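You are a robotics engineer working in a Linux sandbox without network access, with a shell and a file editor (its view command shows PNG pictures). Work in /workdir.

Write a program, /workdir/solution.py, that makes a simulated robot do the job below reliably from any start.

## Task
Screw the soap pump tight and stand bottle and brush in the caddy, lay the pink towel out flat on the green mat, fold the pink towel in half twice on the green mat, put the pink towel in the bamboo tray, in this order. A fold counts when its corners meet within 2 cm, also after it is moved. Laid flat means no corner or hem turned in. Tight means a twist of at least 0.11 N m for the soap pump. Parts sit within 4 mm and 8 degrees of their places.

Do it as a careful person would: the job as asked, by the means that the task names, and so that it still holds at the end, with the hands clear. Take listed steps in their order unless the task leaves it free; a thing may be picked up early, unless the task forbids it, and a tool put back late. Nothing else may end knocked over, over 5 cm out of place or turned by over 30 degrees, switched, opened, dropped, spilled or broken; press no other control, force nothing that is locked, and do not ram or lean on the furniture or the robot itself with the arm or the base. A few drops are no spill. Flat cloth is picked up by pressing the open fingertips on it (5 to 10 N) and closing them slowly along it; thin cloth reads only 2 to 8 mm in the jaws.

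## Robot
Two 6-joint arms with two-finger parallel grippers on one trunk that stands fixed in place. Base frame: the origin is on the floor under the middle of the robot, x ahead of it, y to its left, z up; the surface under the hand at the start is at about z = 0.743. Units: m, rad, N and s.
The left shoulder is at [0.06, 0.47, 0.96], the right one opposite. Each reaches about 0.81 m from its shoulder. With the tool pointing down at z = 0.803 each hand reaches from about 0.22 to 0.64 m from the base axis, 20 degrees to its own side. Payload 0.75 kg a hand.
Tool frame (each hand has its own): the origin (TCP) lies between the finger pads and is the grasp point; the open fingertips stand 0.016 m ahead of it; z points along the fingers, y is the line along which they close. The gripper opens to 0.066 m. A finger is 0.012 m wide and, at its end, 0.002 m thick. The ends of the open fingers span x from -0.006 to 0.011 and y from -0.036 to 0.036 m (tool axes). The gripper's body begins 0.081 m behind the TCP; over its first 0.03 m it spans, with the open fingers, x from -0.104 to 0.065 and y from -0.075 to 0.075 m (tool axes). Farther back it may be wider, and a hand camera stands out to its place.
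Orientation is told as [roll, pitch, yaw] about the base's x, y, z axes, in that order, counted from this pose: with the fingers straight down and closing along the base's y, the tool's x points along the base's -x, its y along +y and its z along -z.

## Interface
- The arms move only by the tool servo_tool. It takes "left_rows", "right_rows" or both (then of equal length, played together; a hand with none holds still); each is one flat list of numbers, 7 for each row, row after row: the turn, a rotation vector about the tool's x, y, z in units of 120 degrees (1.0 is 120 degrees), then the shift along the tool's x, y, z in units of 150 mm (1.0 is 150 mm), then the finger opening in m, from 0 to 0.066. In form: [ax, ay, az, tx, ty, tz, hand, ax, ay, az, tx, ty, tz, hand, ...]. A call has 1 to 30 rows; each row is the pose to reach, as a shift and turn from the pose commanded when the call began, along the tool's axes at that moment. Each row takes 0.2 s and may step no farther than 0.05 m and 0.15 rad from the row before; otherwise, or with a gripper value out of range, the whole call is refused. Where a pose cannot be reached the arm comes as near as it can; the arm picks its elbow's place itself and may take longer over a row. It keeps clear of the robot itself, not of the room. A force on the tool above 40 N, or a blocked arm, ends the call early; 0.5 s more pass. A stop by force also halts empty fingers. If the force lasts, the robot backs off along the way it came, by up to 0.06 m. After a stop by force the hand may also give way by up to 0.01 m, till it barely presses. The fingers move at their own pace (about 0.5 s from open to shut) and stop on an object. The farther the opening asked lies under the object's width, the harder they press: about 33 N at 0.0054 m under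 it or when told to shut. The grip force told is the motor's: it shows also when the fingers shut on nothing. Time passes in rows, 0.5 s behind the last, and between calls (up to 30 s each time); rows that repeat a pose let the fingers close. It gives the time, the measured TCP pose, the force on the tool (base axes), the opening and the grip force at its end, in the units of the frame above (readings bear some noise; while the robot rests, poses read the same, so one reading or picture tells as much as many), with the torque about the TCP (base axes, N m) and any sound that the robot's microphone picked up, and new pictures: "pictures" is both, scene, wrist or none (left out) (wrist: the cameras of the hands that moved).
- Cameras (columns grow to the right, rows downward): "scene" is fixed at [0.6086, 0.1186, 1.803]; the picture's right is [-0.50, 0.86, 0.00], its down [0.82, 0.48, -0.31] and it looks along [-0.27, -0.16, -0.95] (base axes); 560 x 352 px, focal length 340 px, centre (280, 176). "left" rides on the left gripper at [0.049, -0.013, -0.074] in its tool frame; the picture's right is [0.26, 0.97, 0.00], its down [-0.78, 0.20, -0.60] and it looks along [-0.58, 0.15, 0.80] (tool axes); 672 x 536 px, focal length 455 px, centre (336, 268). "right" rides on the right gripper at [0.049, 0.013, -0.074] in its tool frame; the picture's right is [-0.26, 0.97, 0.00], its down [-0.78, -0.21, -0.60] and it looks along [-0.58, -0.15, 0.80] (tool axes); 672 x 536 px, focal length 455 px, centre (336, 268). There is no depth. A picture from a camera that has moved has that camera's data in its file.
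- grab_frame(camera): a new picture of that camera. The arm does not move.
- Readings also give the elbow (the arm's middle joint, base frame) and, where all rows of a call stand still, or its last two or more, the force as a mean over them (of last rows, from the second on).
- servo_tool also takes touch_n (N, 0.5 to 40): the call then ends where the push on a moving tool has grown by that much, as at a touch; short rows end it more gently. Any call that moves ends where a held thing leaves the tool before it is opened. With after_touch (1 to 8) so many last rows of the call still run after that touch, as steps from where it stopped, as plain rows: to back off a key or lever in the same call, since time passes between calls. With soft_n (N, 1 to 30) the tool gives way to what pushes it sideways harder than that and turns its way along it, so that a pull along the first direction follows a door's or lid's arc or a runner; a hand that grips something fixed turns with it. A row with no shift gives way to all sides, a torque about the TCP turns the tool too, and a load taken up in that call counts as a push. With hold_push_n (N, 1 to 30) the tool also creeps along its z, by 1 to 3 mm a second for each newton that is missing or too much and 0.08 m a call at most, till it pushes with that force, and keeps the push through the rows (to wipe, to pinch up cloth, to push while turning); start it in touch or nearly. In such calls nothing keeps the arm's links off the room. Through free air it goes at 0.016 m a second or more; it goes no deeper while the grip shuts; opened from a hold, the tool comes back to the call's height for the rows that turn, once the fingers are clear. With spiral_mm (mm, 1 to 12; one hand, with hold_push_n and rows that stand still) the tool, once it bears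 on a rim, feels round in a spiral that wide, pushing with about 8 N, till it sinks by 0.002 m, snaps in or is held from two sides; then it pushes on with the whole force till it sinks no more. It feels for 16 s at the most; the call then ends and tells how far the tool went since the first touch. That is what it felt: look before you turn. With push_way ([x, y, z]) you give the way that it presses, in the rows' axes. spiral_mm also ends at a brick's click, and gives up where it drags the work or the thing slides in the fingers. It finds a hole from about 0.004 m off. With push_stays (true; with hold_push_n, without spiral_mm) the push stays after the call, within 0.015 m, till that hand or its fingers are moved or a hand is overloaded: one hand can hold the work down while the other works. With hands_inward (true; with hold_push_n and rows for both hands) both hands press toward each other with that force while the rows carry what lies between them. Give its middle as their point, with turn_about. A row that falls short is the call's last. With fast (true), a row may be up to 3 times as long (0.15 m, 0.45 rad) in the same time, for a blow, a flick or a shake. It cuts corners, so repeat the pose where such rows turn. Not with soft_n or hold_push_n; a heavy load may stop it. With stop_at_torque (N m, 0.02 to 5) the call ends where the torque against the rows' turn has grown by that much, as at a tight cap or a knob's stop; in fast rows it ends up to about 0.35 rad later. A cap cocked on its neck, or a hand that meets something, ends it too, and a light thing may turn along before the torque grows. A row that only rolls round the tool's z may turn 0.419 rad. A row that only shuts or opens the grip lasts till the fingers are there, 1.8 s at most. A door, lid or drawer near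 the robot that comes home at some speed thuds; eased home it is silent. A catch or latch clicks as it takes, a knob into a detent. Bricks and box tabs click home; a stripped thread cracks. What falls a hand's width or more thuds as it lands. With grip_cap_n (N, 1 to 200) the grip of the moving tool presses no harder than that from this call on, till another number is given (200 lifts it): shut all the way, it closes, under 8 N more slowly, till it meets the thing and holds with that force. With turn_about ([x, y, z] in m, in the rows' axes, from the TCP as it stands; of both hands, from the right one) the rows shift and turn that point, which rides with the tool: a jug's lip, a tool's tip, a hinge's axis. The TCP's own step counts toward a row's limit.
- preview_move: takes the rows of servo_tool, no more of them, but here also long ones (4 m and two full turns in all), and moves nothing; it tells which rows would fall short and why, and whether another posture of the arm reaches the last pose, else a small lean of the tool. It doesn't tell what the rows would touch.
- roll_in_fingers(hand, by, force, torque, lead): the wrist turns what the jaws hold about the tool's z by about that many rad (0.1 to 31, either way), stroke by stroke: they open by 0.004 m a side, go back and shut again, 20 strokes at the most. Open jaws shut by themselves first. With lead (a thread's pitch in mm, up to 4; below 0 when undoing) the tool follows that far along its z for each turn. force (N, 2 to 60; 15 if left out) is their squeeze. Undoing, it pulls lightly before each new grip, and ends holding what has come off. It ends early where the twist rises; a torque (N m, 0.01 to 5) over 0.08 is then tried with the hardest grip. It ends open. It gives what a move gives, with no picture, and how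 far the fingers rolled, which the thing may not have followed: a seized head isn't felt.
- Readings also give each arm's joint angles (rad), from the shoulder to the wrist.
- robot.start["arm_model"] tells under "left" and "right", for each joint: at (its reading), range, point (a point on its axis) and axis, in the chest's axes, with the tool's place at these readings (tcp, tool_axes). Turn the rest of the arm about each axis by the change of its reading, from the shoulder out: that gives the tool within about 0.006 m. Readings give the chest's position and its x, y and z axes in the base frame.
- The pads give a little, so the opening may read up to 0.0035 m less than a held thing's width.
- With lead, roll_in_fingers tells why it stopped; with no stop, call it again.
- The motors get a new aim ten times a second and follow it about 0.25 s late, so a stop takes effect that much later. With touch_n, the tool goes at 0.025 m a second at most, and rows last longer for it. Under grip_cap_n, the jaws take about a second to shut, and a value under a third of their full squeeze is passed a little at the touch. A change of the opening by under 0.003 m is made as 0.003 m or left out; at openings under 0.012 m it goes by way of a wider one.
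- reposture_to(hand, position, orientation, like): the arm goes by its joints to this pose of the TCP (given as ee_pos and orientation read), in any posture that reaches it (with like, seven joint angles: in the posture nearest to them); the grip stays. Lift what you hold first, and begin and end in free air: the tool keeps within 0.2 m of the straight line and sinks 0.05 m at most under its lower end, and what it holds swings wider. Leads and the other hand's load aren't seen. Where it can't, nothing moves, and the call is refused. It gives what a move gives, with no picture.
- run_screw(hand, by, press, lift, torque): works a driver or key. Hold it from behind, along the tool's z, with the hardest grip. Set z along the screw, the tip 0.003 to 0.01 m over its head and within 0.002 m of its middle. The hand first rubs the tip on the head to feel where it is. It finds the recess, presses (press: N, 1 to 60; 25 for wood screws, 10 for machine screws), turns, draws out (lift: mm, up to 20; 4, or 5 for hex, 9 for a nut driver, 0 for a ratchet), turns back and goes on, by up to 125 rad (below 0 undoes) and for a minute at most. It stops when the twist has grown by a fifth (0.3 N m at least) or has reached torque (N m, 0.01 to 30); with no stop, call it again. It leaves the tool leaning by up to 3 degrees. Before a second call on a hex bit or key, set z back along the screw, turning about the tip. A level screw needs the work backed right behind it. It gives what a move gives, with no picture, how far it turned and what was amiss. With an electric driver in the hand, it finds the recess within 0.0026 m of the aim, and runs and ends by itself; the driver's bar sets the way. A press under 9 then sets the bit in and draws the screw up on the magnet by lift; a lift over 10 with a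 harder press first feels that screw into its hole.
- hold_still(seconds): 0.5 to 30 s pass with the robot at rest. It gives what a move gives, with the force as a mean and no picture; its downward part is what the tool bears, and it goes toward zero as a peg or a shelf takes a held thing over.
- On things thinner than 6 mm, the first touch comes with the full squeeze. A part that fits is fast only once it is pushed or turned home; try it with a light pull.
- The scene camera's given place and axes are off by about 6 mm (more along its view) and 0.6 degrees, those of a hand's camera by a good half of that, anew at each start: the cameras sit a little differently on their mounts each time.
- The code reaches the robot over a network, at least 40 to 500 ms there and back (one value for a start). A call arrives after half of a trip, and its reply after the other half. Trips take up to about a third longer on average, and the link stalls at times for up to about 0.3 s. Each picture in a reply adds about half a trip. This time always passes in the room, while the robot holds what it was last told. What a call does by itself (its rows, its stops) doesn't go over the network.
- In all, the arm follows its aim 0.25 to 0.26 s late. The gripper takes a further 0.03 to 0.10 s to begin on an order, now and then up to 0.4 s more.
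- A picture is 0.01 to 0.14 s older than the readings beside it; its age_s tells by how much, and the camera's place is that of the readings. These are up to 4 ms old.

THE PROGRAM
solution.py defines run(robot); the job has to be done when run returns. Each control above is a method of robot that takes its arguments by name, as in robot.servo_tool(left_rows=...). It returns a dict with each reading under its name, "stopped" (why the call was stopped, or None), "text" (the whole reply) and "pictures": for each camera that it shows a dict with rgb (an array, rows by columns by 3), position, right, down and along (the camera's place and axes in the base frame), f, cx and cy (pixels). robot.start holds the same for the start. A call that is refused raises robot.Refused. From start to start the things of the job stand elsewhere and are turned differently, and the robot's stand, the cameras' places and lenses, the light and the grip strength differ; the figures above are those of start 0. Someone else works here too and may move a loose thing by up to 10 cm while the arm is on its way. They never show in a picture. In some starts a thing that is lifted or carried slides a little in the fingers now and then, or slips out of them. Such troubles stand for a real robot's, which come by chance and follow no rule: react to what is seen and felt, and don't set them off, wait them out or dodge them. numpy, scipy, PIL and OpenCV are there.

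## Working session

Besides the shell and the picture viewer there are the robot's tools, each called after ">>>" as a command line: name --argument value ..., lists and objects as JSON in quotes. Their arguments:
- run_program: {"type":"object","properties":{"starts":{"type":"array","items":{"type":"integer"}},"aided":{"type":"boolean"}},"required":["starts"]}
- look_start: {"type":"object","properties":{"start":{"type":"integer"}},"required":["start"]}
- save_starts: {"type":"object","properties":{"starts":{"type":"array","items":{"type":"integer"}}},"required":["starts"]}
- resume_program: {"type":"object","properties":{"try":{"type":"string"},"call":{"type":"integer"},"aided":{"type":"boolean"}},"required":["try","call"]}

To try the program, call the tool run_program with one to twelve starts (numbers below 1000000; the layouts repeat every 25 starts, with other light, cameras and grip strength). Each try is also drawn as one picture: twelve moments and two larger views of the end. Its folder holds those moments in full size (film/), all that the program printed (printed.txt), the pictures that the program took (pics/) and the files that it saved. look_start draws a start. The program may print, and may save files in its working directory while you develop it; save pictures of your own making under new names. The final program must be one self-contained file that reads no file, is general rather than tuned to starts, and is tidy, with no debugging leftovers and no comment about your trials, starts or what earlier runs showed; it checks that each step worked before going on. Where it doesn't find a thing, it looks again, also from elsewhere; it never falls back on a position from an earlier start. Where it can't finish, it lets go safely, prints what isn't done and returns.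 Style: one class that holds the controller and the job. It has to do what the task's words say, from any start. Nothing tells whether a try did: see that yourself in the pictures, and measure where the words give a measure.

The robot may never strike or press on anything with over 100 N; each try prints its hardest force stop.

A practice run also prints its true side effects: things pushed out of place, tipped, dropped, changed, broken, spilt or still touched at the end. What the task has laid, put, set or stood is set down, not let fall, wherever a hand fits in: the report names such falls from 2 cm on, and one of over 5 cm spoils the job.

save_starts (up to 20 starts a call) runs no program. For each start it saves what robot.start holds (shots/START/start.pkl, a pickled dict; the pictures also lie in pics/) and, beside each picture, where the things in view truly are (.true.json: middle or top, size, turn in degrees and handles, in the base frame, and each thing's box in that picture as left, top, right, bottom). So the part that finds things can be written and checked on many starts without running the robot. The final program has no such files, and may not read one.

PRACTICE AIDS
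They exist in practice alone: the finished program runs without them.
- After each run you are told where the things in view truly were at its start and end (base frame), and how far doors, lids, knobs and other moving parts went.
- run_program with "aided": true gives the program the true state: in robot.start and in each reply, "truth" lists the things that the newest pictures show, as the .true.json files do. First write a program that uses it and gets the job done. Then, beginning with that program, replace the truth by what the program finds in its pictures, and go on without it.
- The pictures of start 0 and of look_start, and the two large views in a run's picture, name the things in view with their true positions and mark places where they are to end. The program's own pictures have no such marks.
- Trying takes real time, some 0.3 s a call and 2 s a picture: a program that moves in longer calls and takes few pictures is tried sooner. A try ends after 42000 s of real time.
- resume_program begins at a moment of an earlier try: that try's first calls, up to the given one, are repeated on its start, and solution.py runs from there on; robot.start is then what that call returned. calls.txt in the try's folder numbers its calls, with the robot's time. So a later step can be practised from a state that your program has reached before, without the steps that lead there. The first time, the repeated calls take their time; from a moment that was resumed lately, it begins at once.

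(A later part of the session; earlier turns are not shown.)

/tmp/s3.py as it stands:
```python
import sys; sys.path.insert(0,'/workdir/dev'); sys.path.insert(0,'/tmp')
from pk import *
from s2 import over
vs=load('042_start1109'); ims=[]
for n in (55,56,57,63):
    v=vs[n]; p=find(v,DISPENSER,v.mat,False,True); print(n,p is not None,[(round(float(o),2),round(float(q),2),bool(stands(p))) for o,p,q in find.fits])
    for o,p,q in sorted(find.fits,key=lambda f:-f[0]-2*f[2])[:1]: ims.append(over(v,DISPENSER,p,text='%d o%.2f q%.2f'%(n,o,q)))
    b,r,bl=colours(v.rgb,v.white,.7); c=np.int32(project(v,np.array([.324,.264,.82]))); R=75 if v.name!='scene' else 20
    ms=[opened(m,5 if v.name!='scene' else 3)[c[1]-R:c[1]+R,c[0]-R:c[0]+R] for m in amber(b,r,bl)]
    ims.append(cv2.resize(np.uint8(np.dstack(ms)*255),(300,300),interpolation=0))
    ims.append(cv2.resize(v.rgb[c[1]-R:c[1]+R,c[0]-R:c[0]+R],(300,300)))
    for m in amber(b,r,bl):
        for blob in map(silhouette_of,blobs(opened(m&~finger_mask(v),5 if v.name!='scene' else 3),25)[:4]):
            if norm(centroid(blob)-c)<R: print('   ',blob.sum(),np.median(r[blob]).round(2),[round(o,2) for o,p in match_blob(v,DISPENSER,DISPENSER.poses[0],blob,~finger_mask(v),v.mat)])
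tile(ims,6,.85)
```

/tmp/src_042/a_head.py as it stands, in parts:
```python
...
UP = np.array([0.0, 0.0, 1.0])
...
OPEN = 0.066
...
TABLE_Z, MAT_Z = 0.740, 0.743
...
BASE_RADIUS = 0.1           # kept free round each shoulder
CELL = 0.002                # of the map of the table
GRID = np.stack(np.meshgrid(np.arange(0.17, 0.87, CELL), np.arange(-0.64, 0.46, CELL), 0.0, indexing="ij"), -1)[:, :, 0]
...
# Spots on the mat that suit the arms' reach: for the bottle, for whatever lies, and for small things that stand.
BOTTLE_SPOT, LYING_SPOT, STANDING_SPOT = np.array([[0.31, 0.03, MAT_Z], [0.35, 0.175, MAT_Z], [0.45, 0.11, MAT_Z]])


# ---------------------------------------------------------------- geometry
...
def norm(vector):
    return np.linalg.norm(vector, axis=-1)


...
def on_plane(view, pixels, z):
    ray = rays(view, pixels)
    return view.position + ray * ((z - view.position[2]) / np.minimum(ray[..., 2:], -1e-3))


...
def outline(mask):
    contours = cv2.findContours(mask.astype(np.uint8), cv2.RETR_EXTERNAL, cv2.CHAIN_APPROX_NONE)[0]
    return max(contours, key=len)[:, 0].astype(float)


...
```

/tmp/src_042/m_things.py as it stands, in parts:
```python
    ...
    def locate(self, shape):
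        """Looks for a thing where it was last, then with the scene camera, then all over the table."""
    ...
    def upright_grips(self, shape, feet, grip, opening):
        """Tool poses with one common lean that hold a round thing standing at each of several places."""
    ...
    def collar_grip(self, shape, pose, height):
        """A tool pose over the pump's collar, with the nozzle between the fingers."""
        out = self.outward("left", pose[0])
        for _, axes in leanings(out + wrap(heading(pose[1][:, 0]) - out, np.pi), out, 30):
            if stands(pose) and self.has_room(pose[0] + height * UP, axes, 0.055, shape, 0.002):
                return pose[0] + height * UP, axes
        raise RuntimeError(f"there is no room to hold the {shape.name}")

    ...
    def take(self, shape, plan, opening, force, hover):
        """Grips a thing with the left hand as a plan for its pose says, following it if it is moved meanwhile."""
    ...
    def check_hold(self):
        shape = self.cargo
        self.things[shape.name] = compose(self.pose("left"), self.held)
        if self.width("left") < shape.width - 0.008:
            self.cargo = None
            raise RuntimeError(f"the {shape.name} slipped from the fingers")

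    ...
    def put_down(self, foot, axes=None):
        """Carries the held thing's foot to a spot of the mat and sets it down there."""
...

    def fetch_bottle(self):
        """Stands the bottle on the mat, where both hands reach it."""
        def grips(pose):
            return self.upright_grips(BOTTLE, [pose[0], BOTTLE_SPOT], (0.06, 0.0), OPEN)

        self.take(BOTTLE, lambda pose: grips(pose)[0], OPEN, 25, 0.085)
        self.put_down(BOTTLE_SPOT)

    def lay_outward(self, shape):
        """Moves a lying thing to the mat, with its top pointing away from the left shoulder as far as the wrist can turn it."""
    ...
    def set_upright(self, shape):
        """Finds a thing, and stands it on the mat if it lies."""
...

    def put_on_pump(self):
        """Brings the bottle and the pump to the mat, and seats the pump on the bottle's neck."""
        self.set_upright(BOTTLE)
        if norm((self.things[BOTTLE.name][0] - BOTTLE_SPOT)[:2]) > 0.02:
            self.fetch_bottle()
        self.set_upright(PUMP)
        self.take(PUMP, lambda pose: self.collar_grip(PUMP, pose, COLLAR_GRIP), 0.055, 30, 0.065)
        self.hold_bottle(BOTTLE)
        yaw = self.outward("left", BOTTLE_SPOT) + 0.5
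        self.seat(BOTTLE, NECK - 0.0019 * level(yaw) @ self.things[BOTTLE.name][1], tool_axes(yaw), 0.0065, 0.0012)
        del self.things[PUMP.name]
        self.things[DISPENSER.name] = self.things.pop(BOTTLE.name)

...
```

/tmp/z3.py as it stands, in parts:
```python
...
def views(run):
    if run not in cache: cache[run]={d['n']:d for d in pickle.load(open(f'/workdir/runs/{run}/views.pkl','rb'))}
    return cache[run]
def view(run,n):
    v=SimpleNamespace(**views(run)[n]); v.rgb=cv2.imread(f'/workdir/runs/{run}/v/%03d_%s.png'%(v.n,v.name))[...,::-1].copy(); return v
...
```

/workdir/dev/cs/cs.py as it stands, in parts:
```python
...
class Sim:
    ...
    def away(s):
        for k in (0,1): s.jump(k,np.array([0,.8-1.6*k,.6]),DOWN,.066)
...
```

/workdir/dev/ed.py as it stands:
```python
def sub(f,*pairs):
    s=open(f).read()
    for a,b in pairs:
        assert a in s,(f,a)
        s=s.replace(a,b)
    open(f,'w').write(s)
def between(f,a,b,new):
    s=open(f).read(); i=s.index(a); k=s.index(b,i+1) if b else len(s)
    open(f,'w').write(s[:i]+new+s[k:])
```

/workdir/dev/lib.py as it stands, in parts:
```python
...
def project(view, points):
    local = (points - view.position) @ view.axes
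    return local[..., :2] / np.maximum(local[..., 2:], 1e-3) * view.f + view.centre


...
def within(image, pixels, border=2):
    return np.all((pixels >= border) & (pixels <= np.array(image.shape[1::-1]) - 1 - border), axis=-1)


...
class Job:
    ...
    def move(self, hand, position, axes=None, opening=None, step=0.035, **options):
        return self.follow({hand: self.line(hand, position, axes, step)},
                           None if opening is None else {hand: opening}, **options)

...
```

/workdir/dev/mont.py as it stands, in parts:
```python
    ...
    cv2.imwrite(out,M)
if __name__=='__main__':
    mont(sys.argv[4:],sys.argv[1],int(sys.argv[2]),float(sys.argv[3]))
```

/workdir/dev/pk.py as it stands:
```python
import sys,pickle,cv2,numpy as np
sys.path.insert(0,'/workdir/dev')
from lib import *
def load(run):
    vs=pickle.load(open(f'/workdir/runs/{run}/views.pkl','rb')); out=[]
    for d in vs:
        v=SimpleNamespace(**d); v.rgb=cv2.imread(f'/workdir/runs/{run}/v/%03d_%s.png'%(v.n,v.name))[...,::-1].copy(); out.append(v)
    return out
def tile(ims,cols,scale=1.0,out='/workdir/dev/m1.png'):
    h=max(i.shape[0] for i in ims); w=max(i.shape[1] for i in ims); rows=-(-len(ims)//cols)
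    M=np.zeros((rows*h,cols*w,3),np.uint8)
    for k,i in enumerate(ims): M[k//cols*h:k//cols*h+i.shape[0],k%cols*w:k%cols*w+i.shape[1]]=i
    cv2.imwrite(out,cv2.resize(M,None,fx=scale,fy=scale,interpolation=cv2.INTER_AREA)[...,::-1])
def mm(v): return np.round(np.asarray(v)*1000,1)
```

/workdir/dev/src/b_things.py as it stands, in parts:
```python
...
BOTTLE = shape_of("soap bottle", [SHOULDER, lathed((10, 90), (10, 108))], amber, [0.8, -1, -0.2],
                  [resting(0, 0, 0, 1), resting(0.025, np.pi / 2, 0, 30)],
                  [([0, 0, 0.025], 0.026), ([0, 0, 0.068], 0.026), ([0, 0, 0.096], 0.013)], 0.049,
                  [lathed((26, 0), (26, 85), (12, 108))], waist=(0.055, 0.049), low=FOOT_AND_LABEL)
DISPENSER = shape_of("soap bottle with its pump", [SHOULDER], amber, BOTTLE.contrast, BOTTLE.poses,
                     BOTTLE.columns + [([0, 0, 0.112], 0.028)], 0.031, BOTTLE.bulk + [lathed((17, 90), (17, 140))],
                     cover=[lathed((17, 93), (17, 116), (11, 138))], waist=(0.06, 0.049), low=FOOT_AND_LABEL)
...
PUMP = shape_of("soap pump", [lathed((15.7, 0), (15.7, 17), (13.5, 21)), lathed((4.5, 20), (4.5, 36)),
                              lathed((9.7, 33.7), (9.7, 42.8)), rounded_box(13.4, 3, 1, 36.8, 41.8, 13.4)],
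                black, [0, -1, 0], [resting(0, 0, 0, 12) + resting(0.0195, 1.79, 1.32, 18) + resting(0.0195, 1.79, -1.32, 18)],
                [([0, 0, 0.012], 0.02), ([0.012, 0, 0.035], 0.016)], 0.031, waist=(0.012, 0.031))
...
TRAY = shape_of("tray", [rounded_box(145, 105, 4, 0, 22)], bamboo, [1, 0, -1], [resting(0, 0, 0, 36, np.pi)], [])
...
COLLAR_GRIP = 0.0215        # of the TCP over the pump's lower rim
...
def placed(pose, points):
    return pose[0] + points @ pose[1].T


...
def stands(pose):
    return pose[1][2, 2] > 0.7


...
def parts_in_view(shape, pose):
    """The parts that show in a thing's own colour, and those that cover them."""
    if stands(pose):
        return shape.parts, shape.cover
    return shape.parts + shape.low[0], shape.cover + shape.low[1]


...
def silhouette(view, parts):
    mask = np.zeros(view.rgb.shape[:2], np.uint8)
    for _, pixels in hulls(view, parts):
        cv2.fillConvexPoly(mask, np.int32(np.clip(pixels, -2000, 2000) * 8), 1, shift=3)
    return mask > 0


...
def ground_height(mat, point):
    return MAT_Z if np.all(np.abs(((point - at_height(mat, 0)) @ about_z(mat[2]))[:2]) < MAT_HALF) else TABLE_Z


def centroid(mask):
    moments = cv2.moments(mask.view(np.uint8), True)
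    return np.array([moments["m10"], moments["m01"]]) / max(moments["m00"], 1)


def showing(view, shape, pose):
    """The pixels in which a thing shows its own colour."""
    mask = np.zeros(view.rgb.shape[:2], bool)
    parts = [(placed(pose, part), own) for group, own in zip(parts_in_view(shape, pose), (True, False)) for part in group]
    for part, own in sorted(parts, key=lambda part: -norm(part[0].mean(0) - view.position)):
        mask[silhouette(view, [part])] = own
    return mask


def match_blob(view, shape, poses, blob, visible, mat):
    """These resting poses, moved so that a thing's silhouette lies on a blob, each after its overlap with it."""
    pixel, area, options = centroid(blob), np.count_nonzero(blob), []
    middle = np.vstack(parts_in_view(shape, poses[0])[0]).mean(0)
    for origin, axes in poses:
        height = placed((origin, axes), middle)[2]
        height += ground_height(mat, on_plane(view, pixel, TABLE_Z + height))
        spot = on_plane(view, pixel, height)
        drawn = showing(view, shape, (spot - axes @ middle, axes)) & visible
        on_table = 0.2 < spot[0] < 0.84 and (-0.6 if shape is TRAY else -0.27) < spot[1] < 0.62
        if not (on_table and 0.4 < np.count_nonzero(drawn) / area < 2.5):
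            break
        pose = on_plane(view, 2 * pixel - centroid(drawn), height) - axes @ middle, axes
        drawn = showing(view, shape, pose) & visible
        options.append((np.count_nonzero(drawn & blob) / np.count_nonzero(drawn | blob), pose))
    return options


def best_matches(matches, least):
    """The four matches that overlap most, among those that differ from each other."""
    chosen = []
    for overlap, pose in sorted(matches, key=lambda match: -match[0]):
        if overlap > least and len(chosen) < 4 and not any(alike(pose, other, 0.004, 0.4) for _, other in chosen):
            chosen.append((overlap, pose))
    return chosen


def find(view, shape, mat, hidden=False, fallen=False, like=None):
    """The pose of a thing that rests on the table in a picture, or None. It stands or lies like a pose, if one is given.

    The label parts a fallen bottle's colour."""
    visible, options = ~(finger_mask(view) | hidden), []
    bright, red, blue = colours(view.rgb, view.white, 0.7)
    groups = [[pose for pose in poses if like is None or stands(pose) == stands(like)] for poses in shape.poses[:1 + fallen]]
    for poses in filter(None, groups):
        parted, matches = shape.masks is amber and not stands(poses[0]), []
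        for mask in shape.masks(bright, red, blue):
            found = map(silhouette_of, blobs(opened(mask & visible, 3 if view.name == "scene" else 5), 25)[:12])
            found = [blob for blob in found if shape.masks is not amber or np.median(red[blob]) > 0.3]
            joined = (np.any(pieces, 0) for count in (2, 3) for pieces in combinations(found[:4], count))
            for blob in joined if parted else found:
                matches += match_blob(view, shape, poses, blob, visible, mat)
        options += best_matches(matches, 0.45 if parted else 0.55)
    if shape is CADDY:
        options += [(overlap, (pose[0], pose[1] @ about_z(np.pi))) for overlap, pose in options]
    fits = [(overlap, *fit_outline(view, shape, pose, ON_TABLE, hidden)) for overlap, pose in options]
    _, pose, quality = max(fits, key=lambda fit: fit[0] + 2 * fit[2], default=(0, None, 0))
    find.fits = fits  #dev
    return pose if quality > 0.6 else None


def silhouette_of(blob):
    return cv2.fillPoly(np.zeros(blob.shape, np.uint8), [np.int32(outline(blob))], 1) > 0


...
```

```bash
cd /workdir/dev; cat mock.py; cat /tmp/t2.py; sed -n 1,60p src/p_towel.py | grep -n "def watch" ; grep -n -A22 "def watch" src/*.py; grep -n -A10 "def spin\|def unleaned\|def rise" src/*.py
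```

```text
"""kinematic dry run: perfect arms, no pictures"""
import sys,pickle; sys.path.insert(0,'/workdir/dev')
import lib; from lib import *
np.set_printoptions(precision=3,suppress=True,linewidth=170)
lib.mm=mm=lambda v: np.round(np.asarray(v)*1000,1)
class Mock(Job):
    depth=.036
    def __init__(s,mat=(.38,-.005,0)):
        super().__init__(SimpleNamespace(start=pickle.load(open('/workdir/shots/0/start.pkl','rb')))); s.mat=np.array(mat); s.t=0; s.variant=0; s.loud=True
        for h in HANDS: s.arm[h].goal=PARK_POSTURE.copy(); s.arm[h].sure=True
        s.trail={h:[] for h in HANDS}
    def say(s,*a):
        if s.loud: print('[%.1f]'%s.t,*a)
    def tw(s): return {'own_corners':[s.on_mat(x,y-.02) for x in(-.14,.14) for y in (-.215,.215)]}
    def state(s,n): pass
    def mark(s,n): pass
    def joints(s,h): return s.arm[h].goal
    def pose(s,h): p,R=s.goal(h); return p+.005*UP,R
    def read_joints(s,h): return s.arm[h].goal
    def width(s,h): return max(s.arm[h].opening,.003)
    def play(s,tracks,**o): s.t+=.2*len(next(iter(tracks.values())))+.7
    def follow(s,paths,openings=None,free=True,**o):
        n=max(map(len,paths.values())); s.t+=.2*n+.7
        for h,p in paths.items():
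            p=np.array([s.arm[h].goal]+list(p)); s.trail[h]+=list(p); s.arm[h].goal=p[-1]
            if openings and h in openings: s.arm[h].opening=float(np.ravel(openings[h])[-1])
            P,R=s.goal(h); s.say(h,len(p)-1,'tip',mm(P+R@FINGERTIP),'lean %.0f'%np.degrees(np.arccos(-R[2,2])),'q',p[-1],'maxstep %.2f'%np.abs(np.diff(p,axis=0)).max())
    def look(s,name):
        s.t+=.4
        v=s.hand_view(name,s.joints(name)) if name!='scene' else SimpleNamespace(name=name)
        v.n=0; return v
import sys,json,glob,time,traceback; sys.path.insert(0,'/workdir/dev')
from mock import *
lib.fit_outline=lambda v,s,p,*a,**k:(p,1)
class M2(Mock):
    def notice(s,v,sh,track=0):
        if sh is PUMP and s.things[PUMP.name][1][2,2]>.9: s.things[PUMP.name]=(at_height(s.things[PUMP.name][0],MAT_Z),about_z(heading(s.things[PUMP.name][1][:,0])))
        return True
    def seen(s,*a): pass
    def truth_line(s,*a): pass
    def pose(s,h): return s.goal(h)
    def width(s,h): return (.049 if h=='right' else s.w) if s.arm[h].opening==0 else s.arm[h].opening
    def close_on(s,sh,*a): s.w=sh.width; s.o.append('%s %d/%d'%(sh.name[-4:],np.degrees(np.arccos(-a[1][2,2])),np.degrees(s.spin('left')))); return super().close_on(sh,*a)
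    def drawn(s,*a): return False
    def resync(s,h): pass
    def recover(s): pass
    def trouble(s,e): raise e
    def roll(s,h,a,*p,**o):
        s.arm[h].command=s.arm[h].goal.copy(); s.n+=1
        if s.n>3: return .1,'tight'
        s.arm[h].goal=s.arm[h].goal+np.r_[np.zeros(5),a*s.arm[h].links.sense[5]]; return a,None
    def twist(s): return .3*(s.n>3)
    def roll_room(s,h): s.arm[h].command=s.arm[h].goal.copy(); return super().roll_room(h)
for st in range(25):
    T={t['name']:t for t in json.load(open(glob.glob(f'/workdir/shots/{st}/pics/*scene*.true.json')[0]))['things']}
    if any(n not in T for n in('soap pump','soap bottle','nail brush','stone caddy')): continue
    j=M2((*T['green mat']['top'][:2],0)); j.loud=st==int(sys.argv[1]); t0=time.time(); j.reading={'right_contact_force':0}; j.o=[]; j.n=0
    P=lambda n:at_height(T[n]['centre'],.74)
    R=about_z(np.radians(T['soap pump']['yaw']-49))@about_y(1.79)@about_z(1.32)
    j.things={'caddy':(P('stone caddy'),about_z(np.radians(T['stone caddy']['yaw']+90))),'soap bottle':(P('soap bottle'),np.eye(3)),'brush':(P('nail brush'),np.eye(3)),'soap pump':(at_height(np.array(T['soap pump']['centre'])-R@[.0055,0,.0215],.7595),R)}
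    try:
        j.fill_caddy()
        print(st,'ok t=%.0f cpu %.1f'%(j.t,time.time()-t0),j.o,'maxstep %.2f'%np.abs(np.diff(j.trail['left'],axis=0)).max())
    except Failure as e:
        print(st,'FAIL',e,[f.name for f in traceback.extract_tb(e.__traceback__)],j.o)
src/p_towel.py:202:    def watch(self, hand, target, distance, slant=0.4, bearing=None):
src/p_towel.py-203-        self.travel(hand, *self.viewpoint(hand, target, distance, slant, bearing), OPEN)
src/p_towel.py-204-        return self.look(hand)
src/p_towel.py-205-
src/p_towel.py-206-    def inspect(self, spots):
src/p_towel.py-207-        """For each hand, a picture of its spot from straight above."""
src/p_towel.py-208-        self.follow({hand: self.arc(hand, self.posture(hand, *self.viewpoint(hand, at_height(spot, MAT_Z), 0.3, 0.0, 0.0)))
src/p_towel.py-209-                     for hand, spot in spots.items()}, dict.fromkeys(spots, OPEN))
src/p_towel.py-210-        return {hand: self.look(hand) for hand in spots}
src/p_towel.py-211-
src/p_towel.py-212-    def on_mat(self, x, y, z=0.0):
src/p_towel.py-213-        return at_height(self.mat, MAT_Z) + about_z(self.mat[2]) @ [x, y, z]
src/p_towel.py-214-
src/p_towel.py-215-    def survey(self, layers=1):
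src/p_towel.py-216-        """The towel as the scene camera shows it with the arms out of the way."""
src/p_towel.py-217-        self.park(*HANDS)
src/p_towel.py-218-        sheet = sheet_of(cloth_map([self.look("scene")], MAT_Z + LAYER * (layers + 1) / 4)[0])
src/p_towel.py-219-        self.say("sheet", mm(sheet.middle), mm(sheet.size), "area %.3f" % (sheet.area / TOWEL.prod()), np.round([corner_angle(sheet, c) for c in sheet.corners], 2), [has_open_edge(sheet, s) for s in (-1, 1)], lies_flat(sheet)); self.tw()
src/p_towel.py-220-        return sheet
src/p_towel.py-221-
src/p_towel.py-222-    # ------------------------------------------------------------ spreading the towel
src/p_towel.py-223-
src/p_towel.py-224-    def off_the_rim(self, points):
src/p_towel.py:8:    def spin(self, hand):
src/p_towel.py-9-        """How far the hand is rolled against the plane of its arm."""
src/p_towel.py-10-        arm = self.arm[hand]
src/p_towel.py-11-        return -arm.goal[5] * arm.links.sense[5] - arm.goal[3] * arm.links.sense[3] * np.cos(arm.goal[4])
src/p_towel.py-12-
src/p_towel.py:13:    def unleaned(self, hand):
src/p_towel.py-14-        """The tool's axes as they are turned now, but with the fingers straight down."""
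src/p_towel.py-15-        axes = self.goal(hand)[1]
src/p_towel.py-16-        return turn(turn_between(axes[:, 2], -UP)) @ axes
src/p_towel.py-17-
src/p_towel.py-18-    def reaching(self, hand, tip, axes):
src/p_towel.py-19-        """These tool axes, swung outward just enough for the fingertips to reach a point."""
src/p_towel.py-20-        hinge = level(self.outward(hand, tip) - np.pi / 2)
src/p_towel.py-21-        for lean in np.radians(np.arange(0, 120, 3)):
src/p_towel.py-22-            leaned = turn(lean * hinge) @ axes
src/p_towel.py-23-            if self.within_reach(hand, tip - leaned @ FINGERTIP, leaned):
--
src/p_towel.py:77:    def rise(self, *hands):
src/p_towel.py-78-        self.trace({hand: [at_height(self.fingertip(hand), max(SAFE_Z, self.fingertip(hand)[2]))] for hand in hands},
src/p_towel.py-79-                   {hand: [self.goal(hand)[1]] for hand in hands}, 0.045)
src/p_towel.py-80-
src/p_towel.py-81-    def turn_down(self, tips):
src/p_towel.py-82-        """Brings hands that may hold the towel to points, the fingers down, by the shortest way of the joints."""
src/p_towel.py-83-        ends = {}
src/p_towel.py-84-        for hand, tip in tips.items():
src/p_towel.py-85-            axes = self.reaching(hand, tip, self.unleaned(hand))
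src/p_towel.py-86-            ends[hand] = self.posture(hand, tip - axes @ FINGERTIP, axes)
src/p_towel.py-87-        for _ in range(2):
```

```bash
cd /workdir/dev; python3 - <<'E'
from ed import *
sub('src/a_head.py',
('''CELL = 0.002 ''','''CELL = 0.002 '''),
('''[0.35, 0.175, MAT_Z], [0.45, 0.11, MAT_Z]])
''','''[0.35, 0.175, MAT_Z], [0.45, 0.11, MAT_Z]])
SPARE_SPOTS = np.array([[0.27, -0.08, MAT_Z], [0.41, -0.04, MAT_Z]])
'''))
sub('src/b_things.py',
('''    mask = np.zeros(view.rgb.shape[:2], bool)
    parts = [(placed(pose, part), own) for group''','''    mask = np.zeros(view.rgb.shape[:2], bool)
    parts = [(placed(pose, part), own) for group'''),
('''        drawn = showing(view, shape, (spot - axes @ middle, axes)) & visible
        on_table = 0.2 < spot[0] < 0.84''','''        drawn = silhouette_of(showing(view, shape, (spot - axes @ middle, axes)) & visible, True) if convex else showing(view, shape, (spot - axes @ middle, axes)) & visible
        on_table = 0.18 < spot[0] < 0.84'''))
E
cp /tmp/src_042/b_things.py /tmp/b_old.py; python3 - <<'E'
import sys; sys.path.insert(0,'/workdir/dev')
from ed import *
f='/workdir/dev/src/b_things.py'
between(f,'def showing(','def best_matches(','''def showing(view, shape, pose):
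    """The pixels in which a thing shows its own colour. For the amber crescent round an upright pump, its whole disc."""
    mask = np.zeros(view.rgb.shape[:2], bool)
    parts = [(placed(pose, part), own) for group, own in zip(parts_in_view(shape, pose), (True, False)) for part in group]
    for part, own in sorted(parts, key=lambda part: -norm(part[0].mean(0) - view.position)):
        if own or not (shape is DISPENSER and stands(pose)):
            mask[silhouette(view, [part])] = own
    return mask


def match_blob(view, shape, poses, blob, visible, mat):
    """These resting poses, moved so that a thing's silhouette lies on a blob, each after its overlap with it."""
    if shape is DISPENSER and stands(poses[0]):
        blob = filled(blob, cv2.convexHull(np.int32(outline(blob))))
    pixel, area, options = centroid(blob), np.count_nonzero(blob), []
    middle = np.vstack(parts_in_view(shape, poses[0])[0]).mean(0)
    for origin, axes in poses:
        height = placed((origin, axes), middle)[2]
        height += ground_height(mat, on_plane(view, pixel, TABLE_Z + height))
        spot = on_plane(view, pixel, height)
        drawn = showing(view, shape, (spot - axes @ middle, axes)) & visible
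        on_table = 0.18 < spot[0] < 0.84 and (-0.6 if shape is TRAY else -0.27) < spot[1] < 0.62
        if not (on_table and 0.4 < np.count_nonzero(drawn) / area < 2.5):
            break
        pose = on_plane(view, 2 * pixel - centroid(drawn), height) - axes @ middle, axes
        drawn = showing(view, shape, pose) & visible
        options.append((np.count_nonzero(drawn & blob) / np.count_nonzero(drawn | blob), pose))
    return options


''')
sub(f,('''def silhouette_of(blob):
    return cv2.fillPoly(np.zeros(blob.shape, np.uint8), [np.int32(outline(blob))], 1) > 0
''','''def filled(image, polygon):
    return cv2.fillPoly(np.zeros(image.shape, np.uint8), [np.int32(polygon)], 1) > 0


def silhouette_of(blob):
    return filled(blob, outline(blob))
'''),
('''    _, pose, quality = max(fits, key=lambda fit: fit[0] + 2 * fit[2], default=(0, None, 0))
    find.fits = fits  #dev
    return pose if quality > 0.6 else None''','''    overlap, pose, quality = max(fits, key=lambda fit: fit[0] + 2 * fit[2], default=(0, None, 0))
    find.fits = fits  #dev
    return pose if quality > (0.45 if overlap > 0.85 else 0.6) else None'''))
f='/workdir/dev/src/m_things.py'
sub(f,('''        shape = self.cargo
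        self.move("left", position + 0.008 * UP, step=0.01)
''','''        shape = self.cargo
        self.check_hold()
        self.move("left", position + 0.008 * UP, step=0.01)
'''),
('''    def fetch_bottle(self):
        """Stands the bottle on the mat, where both hands reach it."""
        def grips(pose):
            return self.upright_grips(BOTTLE, [pose[0], BOTTLE_SPOT], (0.06, 0.0), OPEN)

        self.take(BOTTLE, lambda pose: grips(pose)[0], OPEN, 25, 0.085)
        self.put_down(BOTTLE_SPOT)
''','''    def move_bottle(self, spot):
        def grips(pose):
            return self.upright_grips(BOTTLE, [pose[0], spot], (0.06, 0.0), OPEN)

        self.take(BOTTLE, lambda pose: grips(pose)[0], OPEN, 25, 0.085)
        self.put_down(spot)

    def take_pump(self):
        self.take(PUMP, lambda pose: self.collar_grip(PUMP, pose, COLLAR_GRIP), 0.055, 30, 0.065)
'''),
('''    def put_on_pump(self):
        """Brings the bottle and the pump to the mat, and seats the pump on the bottle's neck."""
        self.set_upright(BOTTLE)
        if norm((self.things[BOTTLE.name][0] - BOTTLE_SPOT)[:2]) > 0.02:
            self.fetch_bottle()
        self.set_upright(PUMP)
        self.take(PUMP, lambda pose: self.collar_grip(PUMP, pose, COLLAR_GRIP), 0.055, 30, 0.065)
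''','''    def clear_bottle_spot(self):
        """Where the pump has fallen close to the bottle's spot, moves the bottle aside and then the pump away."""
        self.locate(PUMP)
        if norm((self.middle(PUMP) - BOTTLE_SPOT)[:2]) > 0.085:
            return
        if norm((self.middle(PUMP) - self.middle(BOTTLE))[:2]) < 0.085:
            self.move_bottle(max(SPARE_SPOTS, key=lambda spot: norm(spot - self.middle(PUMP))))
        if stands(self.things[PUMP.name]):
            self.take_pump()
            self.put_down(STANDING_SPOT)
        else:
            self.lay_outward(PUMP)

    def put_on_pump(self):
        """Brings the bottle and the pump to the mat, where both hands reach them, and seats the pump on the bottle's neck."""
        self.set_upright(BOTTLE)
        if self.retrying:
            self.clear_bottle_spot()
        if norm((self.things[BOTTLE.name][0] - BOTTLE_SPOT)[:2]) > 0.02:
            self.move_bottle(BOTTLE_SPOT)
        self.set_upright(PUMP)
        self.take_pump()
'''))
E
grep -n "silhouette_of\|filled" src/*.py; ./build.sh; python3 /tmp/s3.py; python3 /tmp/s2.py | cut -c1-10
```

```text
src/b_things.py:224:        blob = filled(blob, cv2.convexHull(np.int32(outline(blob))))
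src/b_things.py:260:            found = map(silhouette_of, blobs(opened(mask & visible, 3 if view.name == "scene" else 5), 25)[:12])
src/b_things.py:274:def filled(image, polygon):
src/b_things.py:278:def silhouette_of(blob):
src/b_things.py:279:    return filled(blob, outline(blob))
built Sat Jan 2 01:05:17 UTC 2027
55 True [(0.76, 0.94, True)]
    3116 0.4 [np.float64(0.76)]
    2630 0.45 [np.float64(0.69)]
    1780 0.55 []
56 True [(0.65, 0.91, True)]
    1225 0.49 [np.float64(0.65)]
    35 0.34 []
    1055 0.52 [np.float64(0.57)]
    903 0.54 [np.float64(0.5)]
57 False []
    34 0.41 []
63 True [(0.77, 0.85, True)]
    3172 0.49 [np.float64(0.77)]
    102 0.21 []
    2798 0.5 [np.float64(0.71)]
    2413 0.52 [np.float64(0.61)]
74 True [(
76 True [(
82 True [(
83 True [(
84 True [(
```

```bash
cd /workdir/dev; cat /tmp/src_042/[a-y]_*.py > /tmp/oldlib.py; cat > /tmp/s4.py <<'E'
import sys,glob,os,collections; sys.path.insert(0,'/workdir/dev'); sys.path.insert(0,'/tmp')
from pk import *
import lib, oldlib
from multiprocessing import Pool
C={'soap pump':[.0055,0,.0215],'brush':[0,0,.033]}
def one(run):
    out=[]
    try: vs=pickle.load(open(f'/workdir/runs/{run}/views.pkl','rb'))
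    except Exception: return out
    rng=np.random.default_rng(1)
    for d in vs[:130]:
        if d['mat'] is None or d['name']=='right' or not d['truth'] or d.get('white') is None: continue
        T={t['name']:t for t in d['truth']}
        if d['name']=='left' and d['width']['left']<.046: continue
        todo=[]
        b,p,br,cad=(T.get(n) for n in('soap bottle','soap pump','nail brush','stone caddy'))
        if b and p and norm(np.array(b['centre'])-p['centre'])<.075 and abs(p['centre'][2]-b['centre'][2]-.063*np.cos(np.radians(b['tilt'])))<.012 and b['centre'][2]<.8: todo.append(('DISPENSER',b))
        elif b and p and rng.random()<.06: todo+= [('BOTTLE',b),('PUMP',p)]
        if br and br['centre'][2]<.78 and (br['tilt']>45 or rng.random()<.08): todo.append(('BRUSH',br))
        if not todo: continue
        f=f'/workdir/runs/{run}/v/%03d_%s.png'%(d['n'],d['name'])
        if not os.path.exists(f): continue
        v=SimpleNamespace(**d); v.rgb=cv2.imread(f)[...,::-1].copy()
        for name,t in todo:
            px=project(v,np.array(t['centre']))
            if not within(v.rgb,px,30): continue
            r=[]
            for L in (oldlib,lib):
                sh=getattr(L,name); pose=L.find(v,sh,v.mat,False,True)
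                r.append(None if pose is None else float(norm((placed(pose,np.array(C.get(sh.name,[0,0,.054])))-t['centre'])[:2])))
            out.append((run,v.n,v.name,name,t['tilt']>45,*r))
    return out
if __name__=='__main__':
    runs=[os.path.basename(r) for r in sorted(glob.glob('/workdir/runs/042*')+glob.glob('/workdir/runs/028*')+glob.glob('/workdir/runs/027*')[:6])]
    with Pool(2) as P: R=sum(P.map(one,runs,1),[])
    pickle.dump(R,open('/tmp/s4.pkl','wb'))
    S=collections.defaultdict(lambda:np.zeros(7,int))
    for run,n,cam,name,ly,a,b in R:
        k=lambda e:0 if e is None else 1 if e<.012 else 2
        S[name,ly,cam][0]+=1; S[name,ly,cam][1+k(a)]+=1; S[name,ly,cam][4+k(b)]+=1
        if k(a)!=k(b) and (k(b)!=1): print(run,n,cam,name,ly,a,b)
    for k in sorted(S): print(k,'n',S[k][0],'old none/ok/bad',S[k][1:4],'new',S[k][4:])
E
OMP_NUM_THREADS=1 timeout 570 python3 /tmp/s4.py
```

```text
028_start317 39 scene DISPENSER True 0.005948451828455155 0.0326306270443127
028_start317 40 scene DISPENSER True 0.00848278503433638 0.03271148209826238
028_start317 72 scene DISPENSER True None 0.03825712555426223
028_start321 43 scene DISPENSER True 0.0037184016694006396 0.04665629210780133
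028_start321 55 scene DISPENSER True None 0.04774469493843859
028_start321 66 scene DISPENSER True 0.0036472211277959058 0.046713801833003936
028_start321 73 left DISPENSER True None 0.08459238779878056
028_start321 76 scene DISPENSER True 0.003560152379744835 0.04649159865480524
028_start321 81 scene DISPENSER True 0.0034742709828525335 0.04669894281691092
028_start321 88 left DISPENSER True None 0.08516932501566374
028_start321 91 scene DISPENSER True 0.003407494748315938 0.046443458998475434
042_start1100 50 left BRUSH False 0.0225234018224998 None
('BOTTLE', False, 'left') n 7 old none/ok/bad [5 2 0] new [5 2 0]
('BOTTLE', False, 'scene') n 11 old none/ok/bad [10  1  0] new [10  1  0]
('BOTTLE', True, 'left') n 2 old none/ok/bad [0 2 0] new [0 2 0]
('BRUSH', False, 'left') n 23 old none/ok/bad [ 4 16  3] new [ 5 16  2]
('BRUSH', False, 'scene') n 13 old none/ok/bad [ 0 13  0] new [ 0 13  0]
('BRUSH', True, 'left') n 89 old none/ok/bad [51 38  0] new [24 65  0]
('BRUSH', True, 'scene') n 28 old none/ok/bad [ 8 18  2] new [ 0 28  0]
('DISPENSER', False, 'left') n 159 old none/ok/bad [ 25 134   0] new [  6 153   0]
('DISPENSER', False, 'scene') n 27 old none/ok/bad [27  0  0] new [27  0  0]
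('DISPENSER', True, 'left') n 95 old none/ok/bad [34 61  0] new [31 62  2]
('DISPENSER', True, 'scene') n 23 old none/ok/bad [ 6 17  0] new [ 4 10  9]
('PUMP', False, 'left') n 8 old none/ok/bad [4 4 0] new [4 4 0]
('PUMP', False, 'scene') n 11 old none/ok/bad [4 0 7] new [4 0 7]
('PUMP', True, 'left') n 8 old none/ok/bad [3 5 0] new [3 5 0]
```

```bash
cd /workdir/dev; python3 - <<'E'
from ed import *
sub('src/b_things.py',('''        blob = filled(blob, cv2.convexHull(np.int32(outline(blob))))
''','''        crescent, blob = blob, filled(blob, cv2.convexHull(np.int32(outline(blob))))
        if np.count_nonzero(crescent) > 0.85 * np.count_nonzero(blob):
            return []
'''))
E
./build.sh; OMP_NUM_THREADS=1 timeout 570 python3 /tmp/s4.py; python3 - <<'E'
import pickle
for r in pickle.load(open('/tmp/s4.pkl','rb')):
    if r[-1] is not None and r[-1]>.012 or (r[3]=='DISPENSER' and r[2]=='left' and not r[4] and r[-1] is None): print(r)
E
```

```text
built Sat Jan 2 01:08:01 UTC 2027
042_start1100 50 left BRUSH False 0.0225234018224998 None
('BOTTLE', False, 'left') n 7 old none/ok/bad [5 2 0] new [5 2 0]
('BOTTLE', False, 'scene') n 11 old none/ok/bad [10  1  0] new [10  1  0]
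('BOTTLE', True, 'left') n 2 old none/ok/bad [0 2 0] new [0 2 0]
('BRUSH', False, 'left') n 23 old none/ok/bad [ 4 16  3] new [ 5 16  2]
('BRUSH', False, 'scene') n 13 old none/ok/bad [ 0 13  0] new [ 0 13  0]
('BRUSH', True, 'left') n 89 old none/ok/bad [51 38  0] new [24 65  0]
('BRUSH', True, 'scene') n 28 old none/ok/bad [ 8 18  2] new [ 0 28  0]
('DISPENSER', False, 'left') n 159 old none/ok/bad [ 25 134   0] new [  6 153   0]
('DISPENSER', False, 'scene') n 27 old none/ok/bad [27  0  0] new [27  0  0]
('DISPENSER', True, 'left') n 95 old none/ok/bad [34 61  0] new [33 62  0]
('DISPENSER', True, 'scene') n 23 old none/ok/bad [ 6 17  0] new [ 6 17  0]
('PUMP', False, 'left') n 8 old none/ok/bad [4 4 0] new [4 4 0]
('PUMP', False, 'scene') n 11 old none/ok/bad [4 0 7] new [4 0 7]
('PUMP', True, 'left') n 8 old none/ok/bad [3 5 0] new [3 5 0]
('027_start213', 121, 'scene', 'PUMP', False, 0.4259706380763308, 0.4259706380763308)
('027_start221', 91, 'scene', 'PUMP', False, 0.025316141295897432, 0.15222545793892578)
('027_start221', 118, 'scene', 'PUMP', False, 0.025127480579960226, 0.025127480579960226)
('027_start224', 79, 'scene', 'PUMP', False, 0.036420444724414115, 0.036420444724414115)
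('027_start224', 95, 'scene', 'PUMP', False, 0.5666467976620996, 0.5666467976620996)
('027_start224', 115, 'scene', 'PUMP', False, 0.471453557290535, 0.471453557290535)
('042_start1104', 15, 'left', 'BRUSH', False, 0.014531315862309293, 0.014531315862309293)
('042_start1104', 55, 'left', 'BRUSH', False, 0.014003755120148056, 0.014003755120148056)
('042_start1109', 58, 'left', 'DISPENSER', False, None, None)
('042_start1109', 70, 'left', 'DISPENSER', False, None, None)
('042_start1109', 82, 'left', 'DISPENSER', False, None, None)
('042_start1109', 95, 'left', 'DISPENSER', False, None, None)
('042_start1109', 108, 'left', 'DISPENSER', False, None, None)
('042_start1109', 120, 'left', 'DISPENSER', False, None, None)
('042_start1110', 31, 'scene', 'PUMP', False, 0.23238762513011385, 0.23238762513011385)
```

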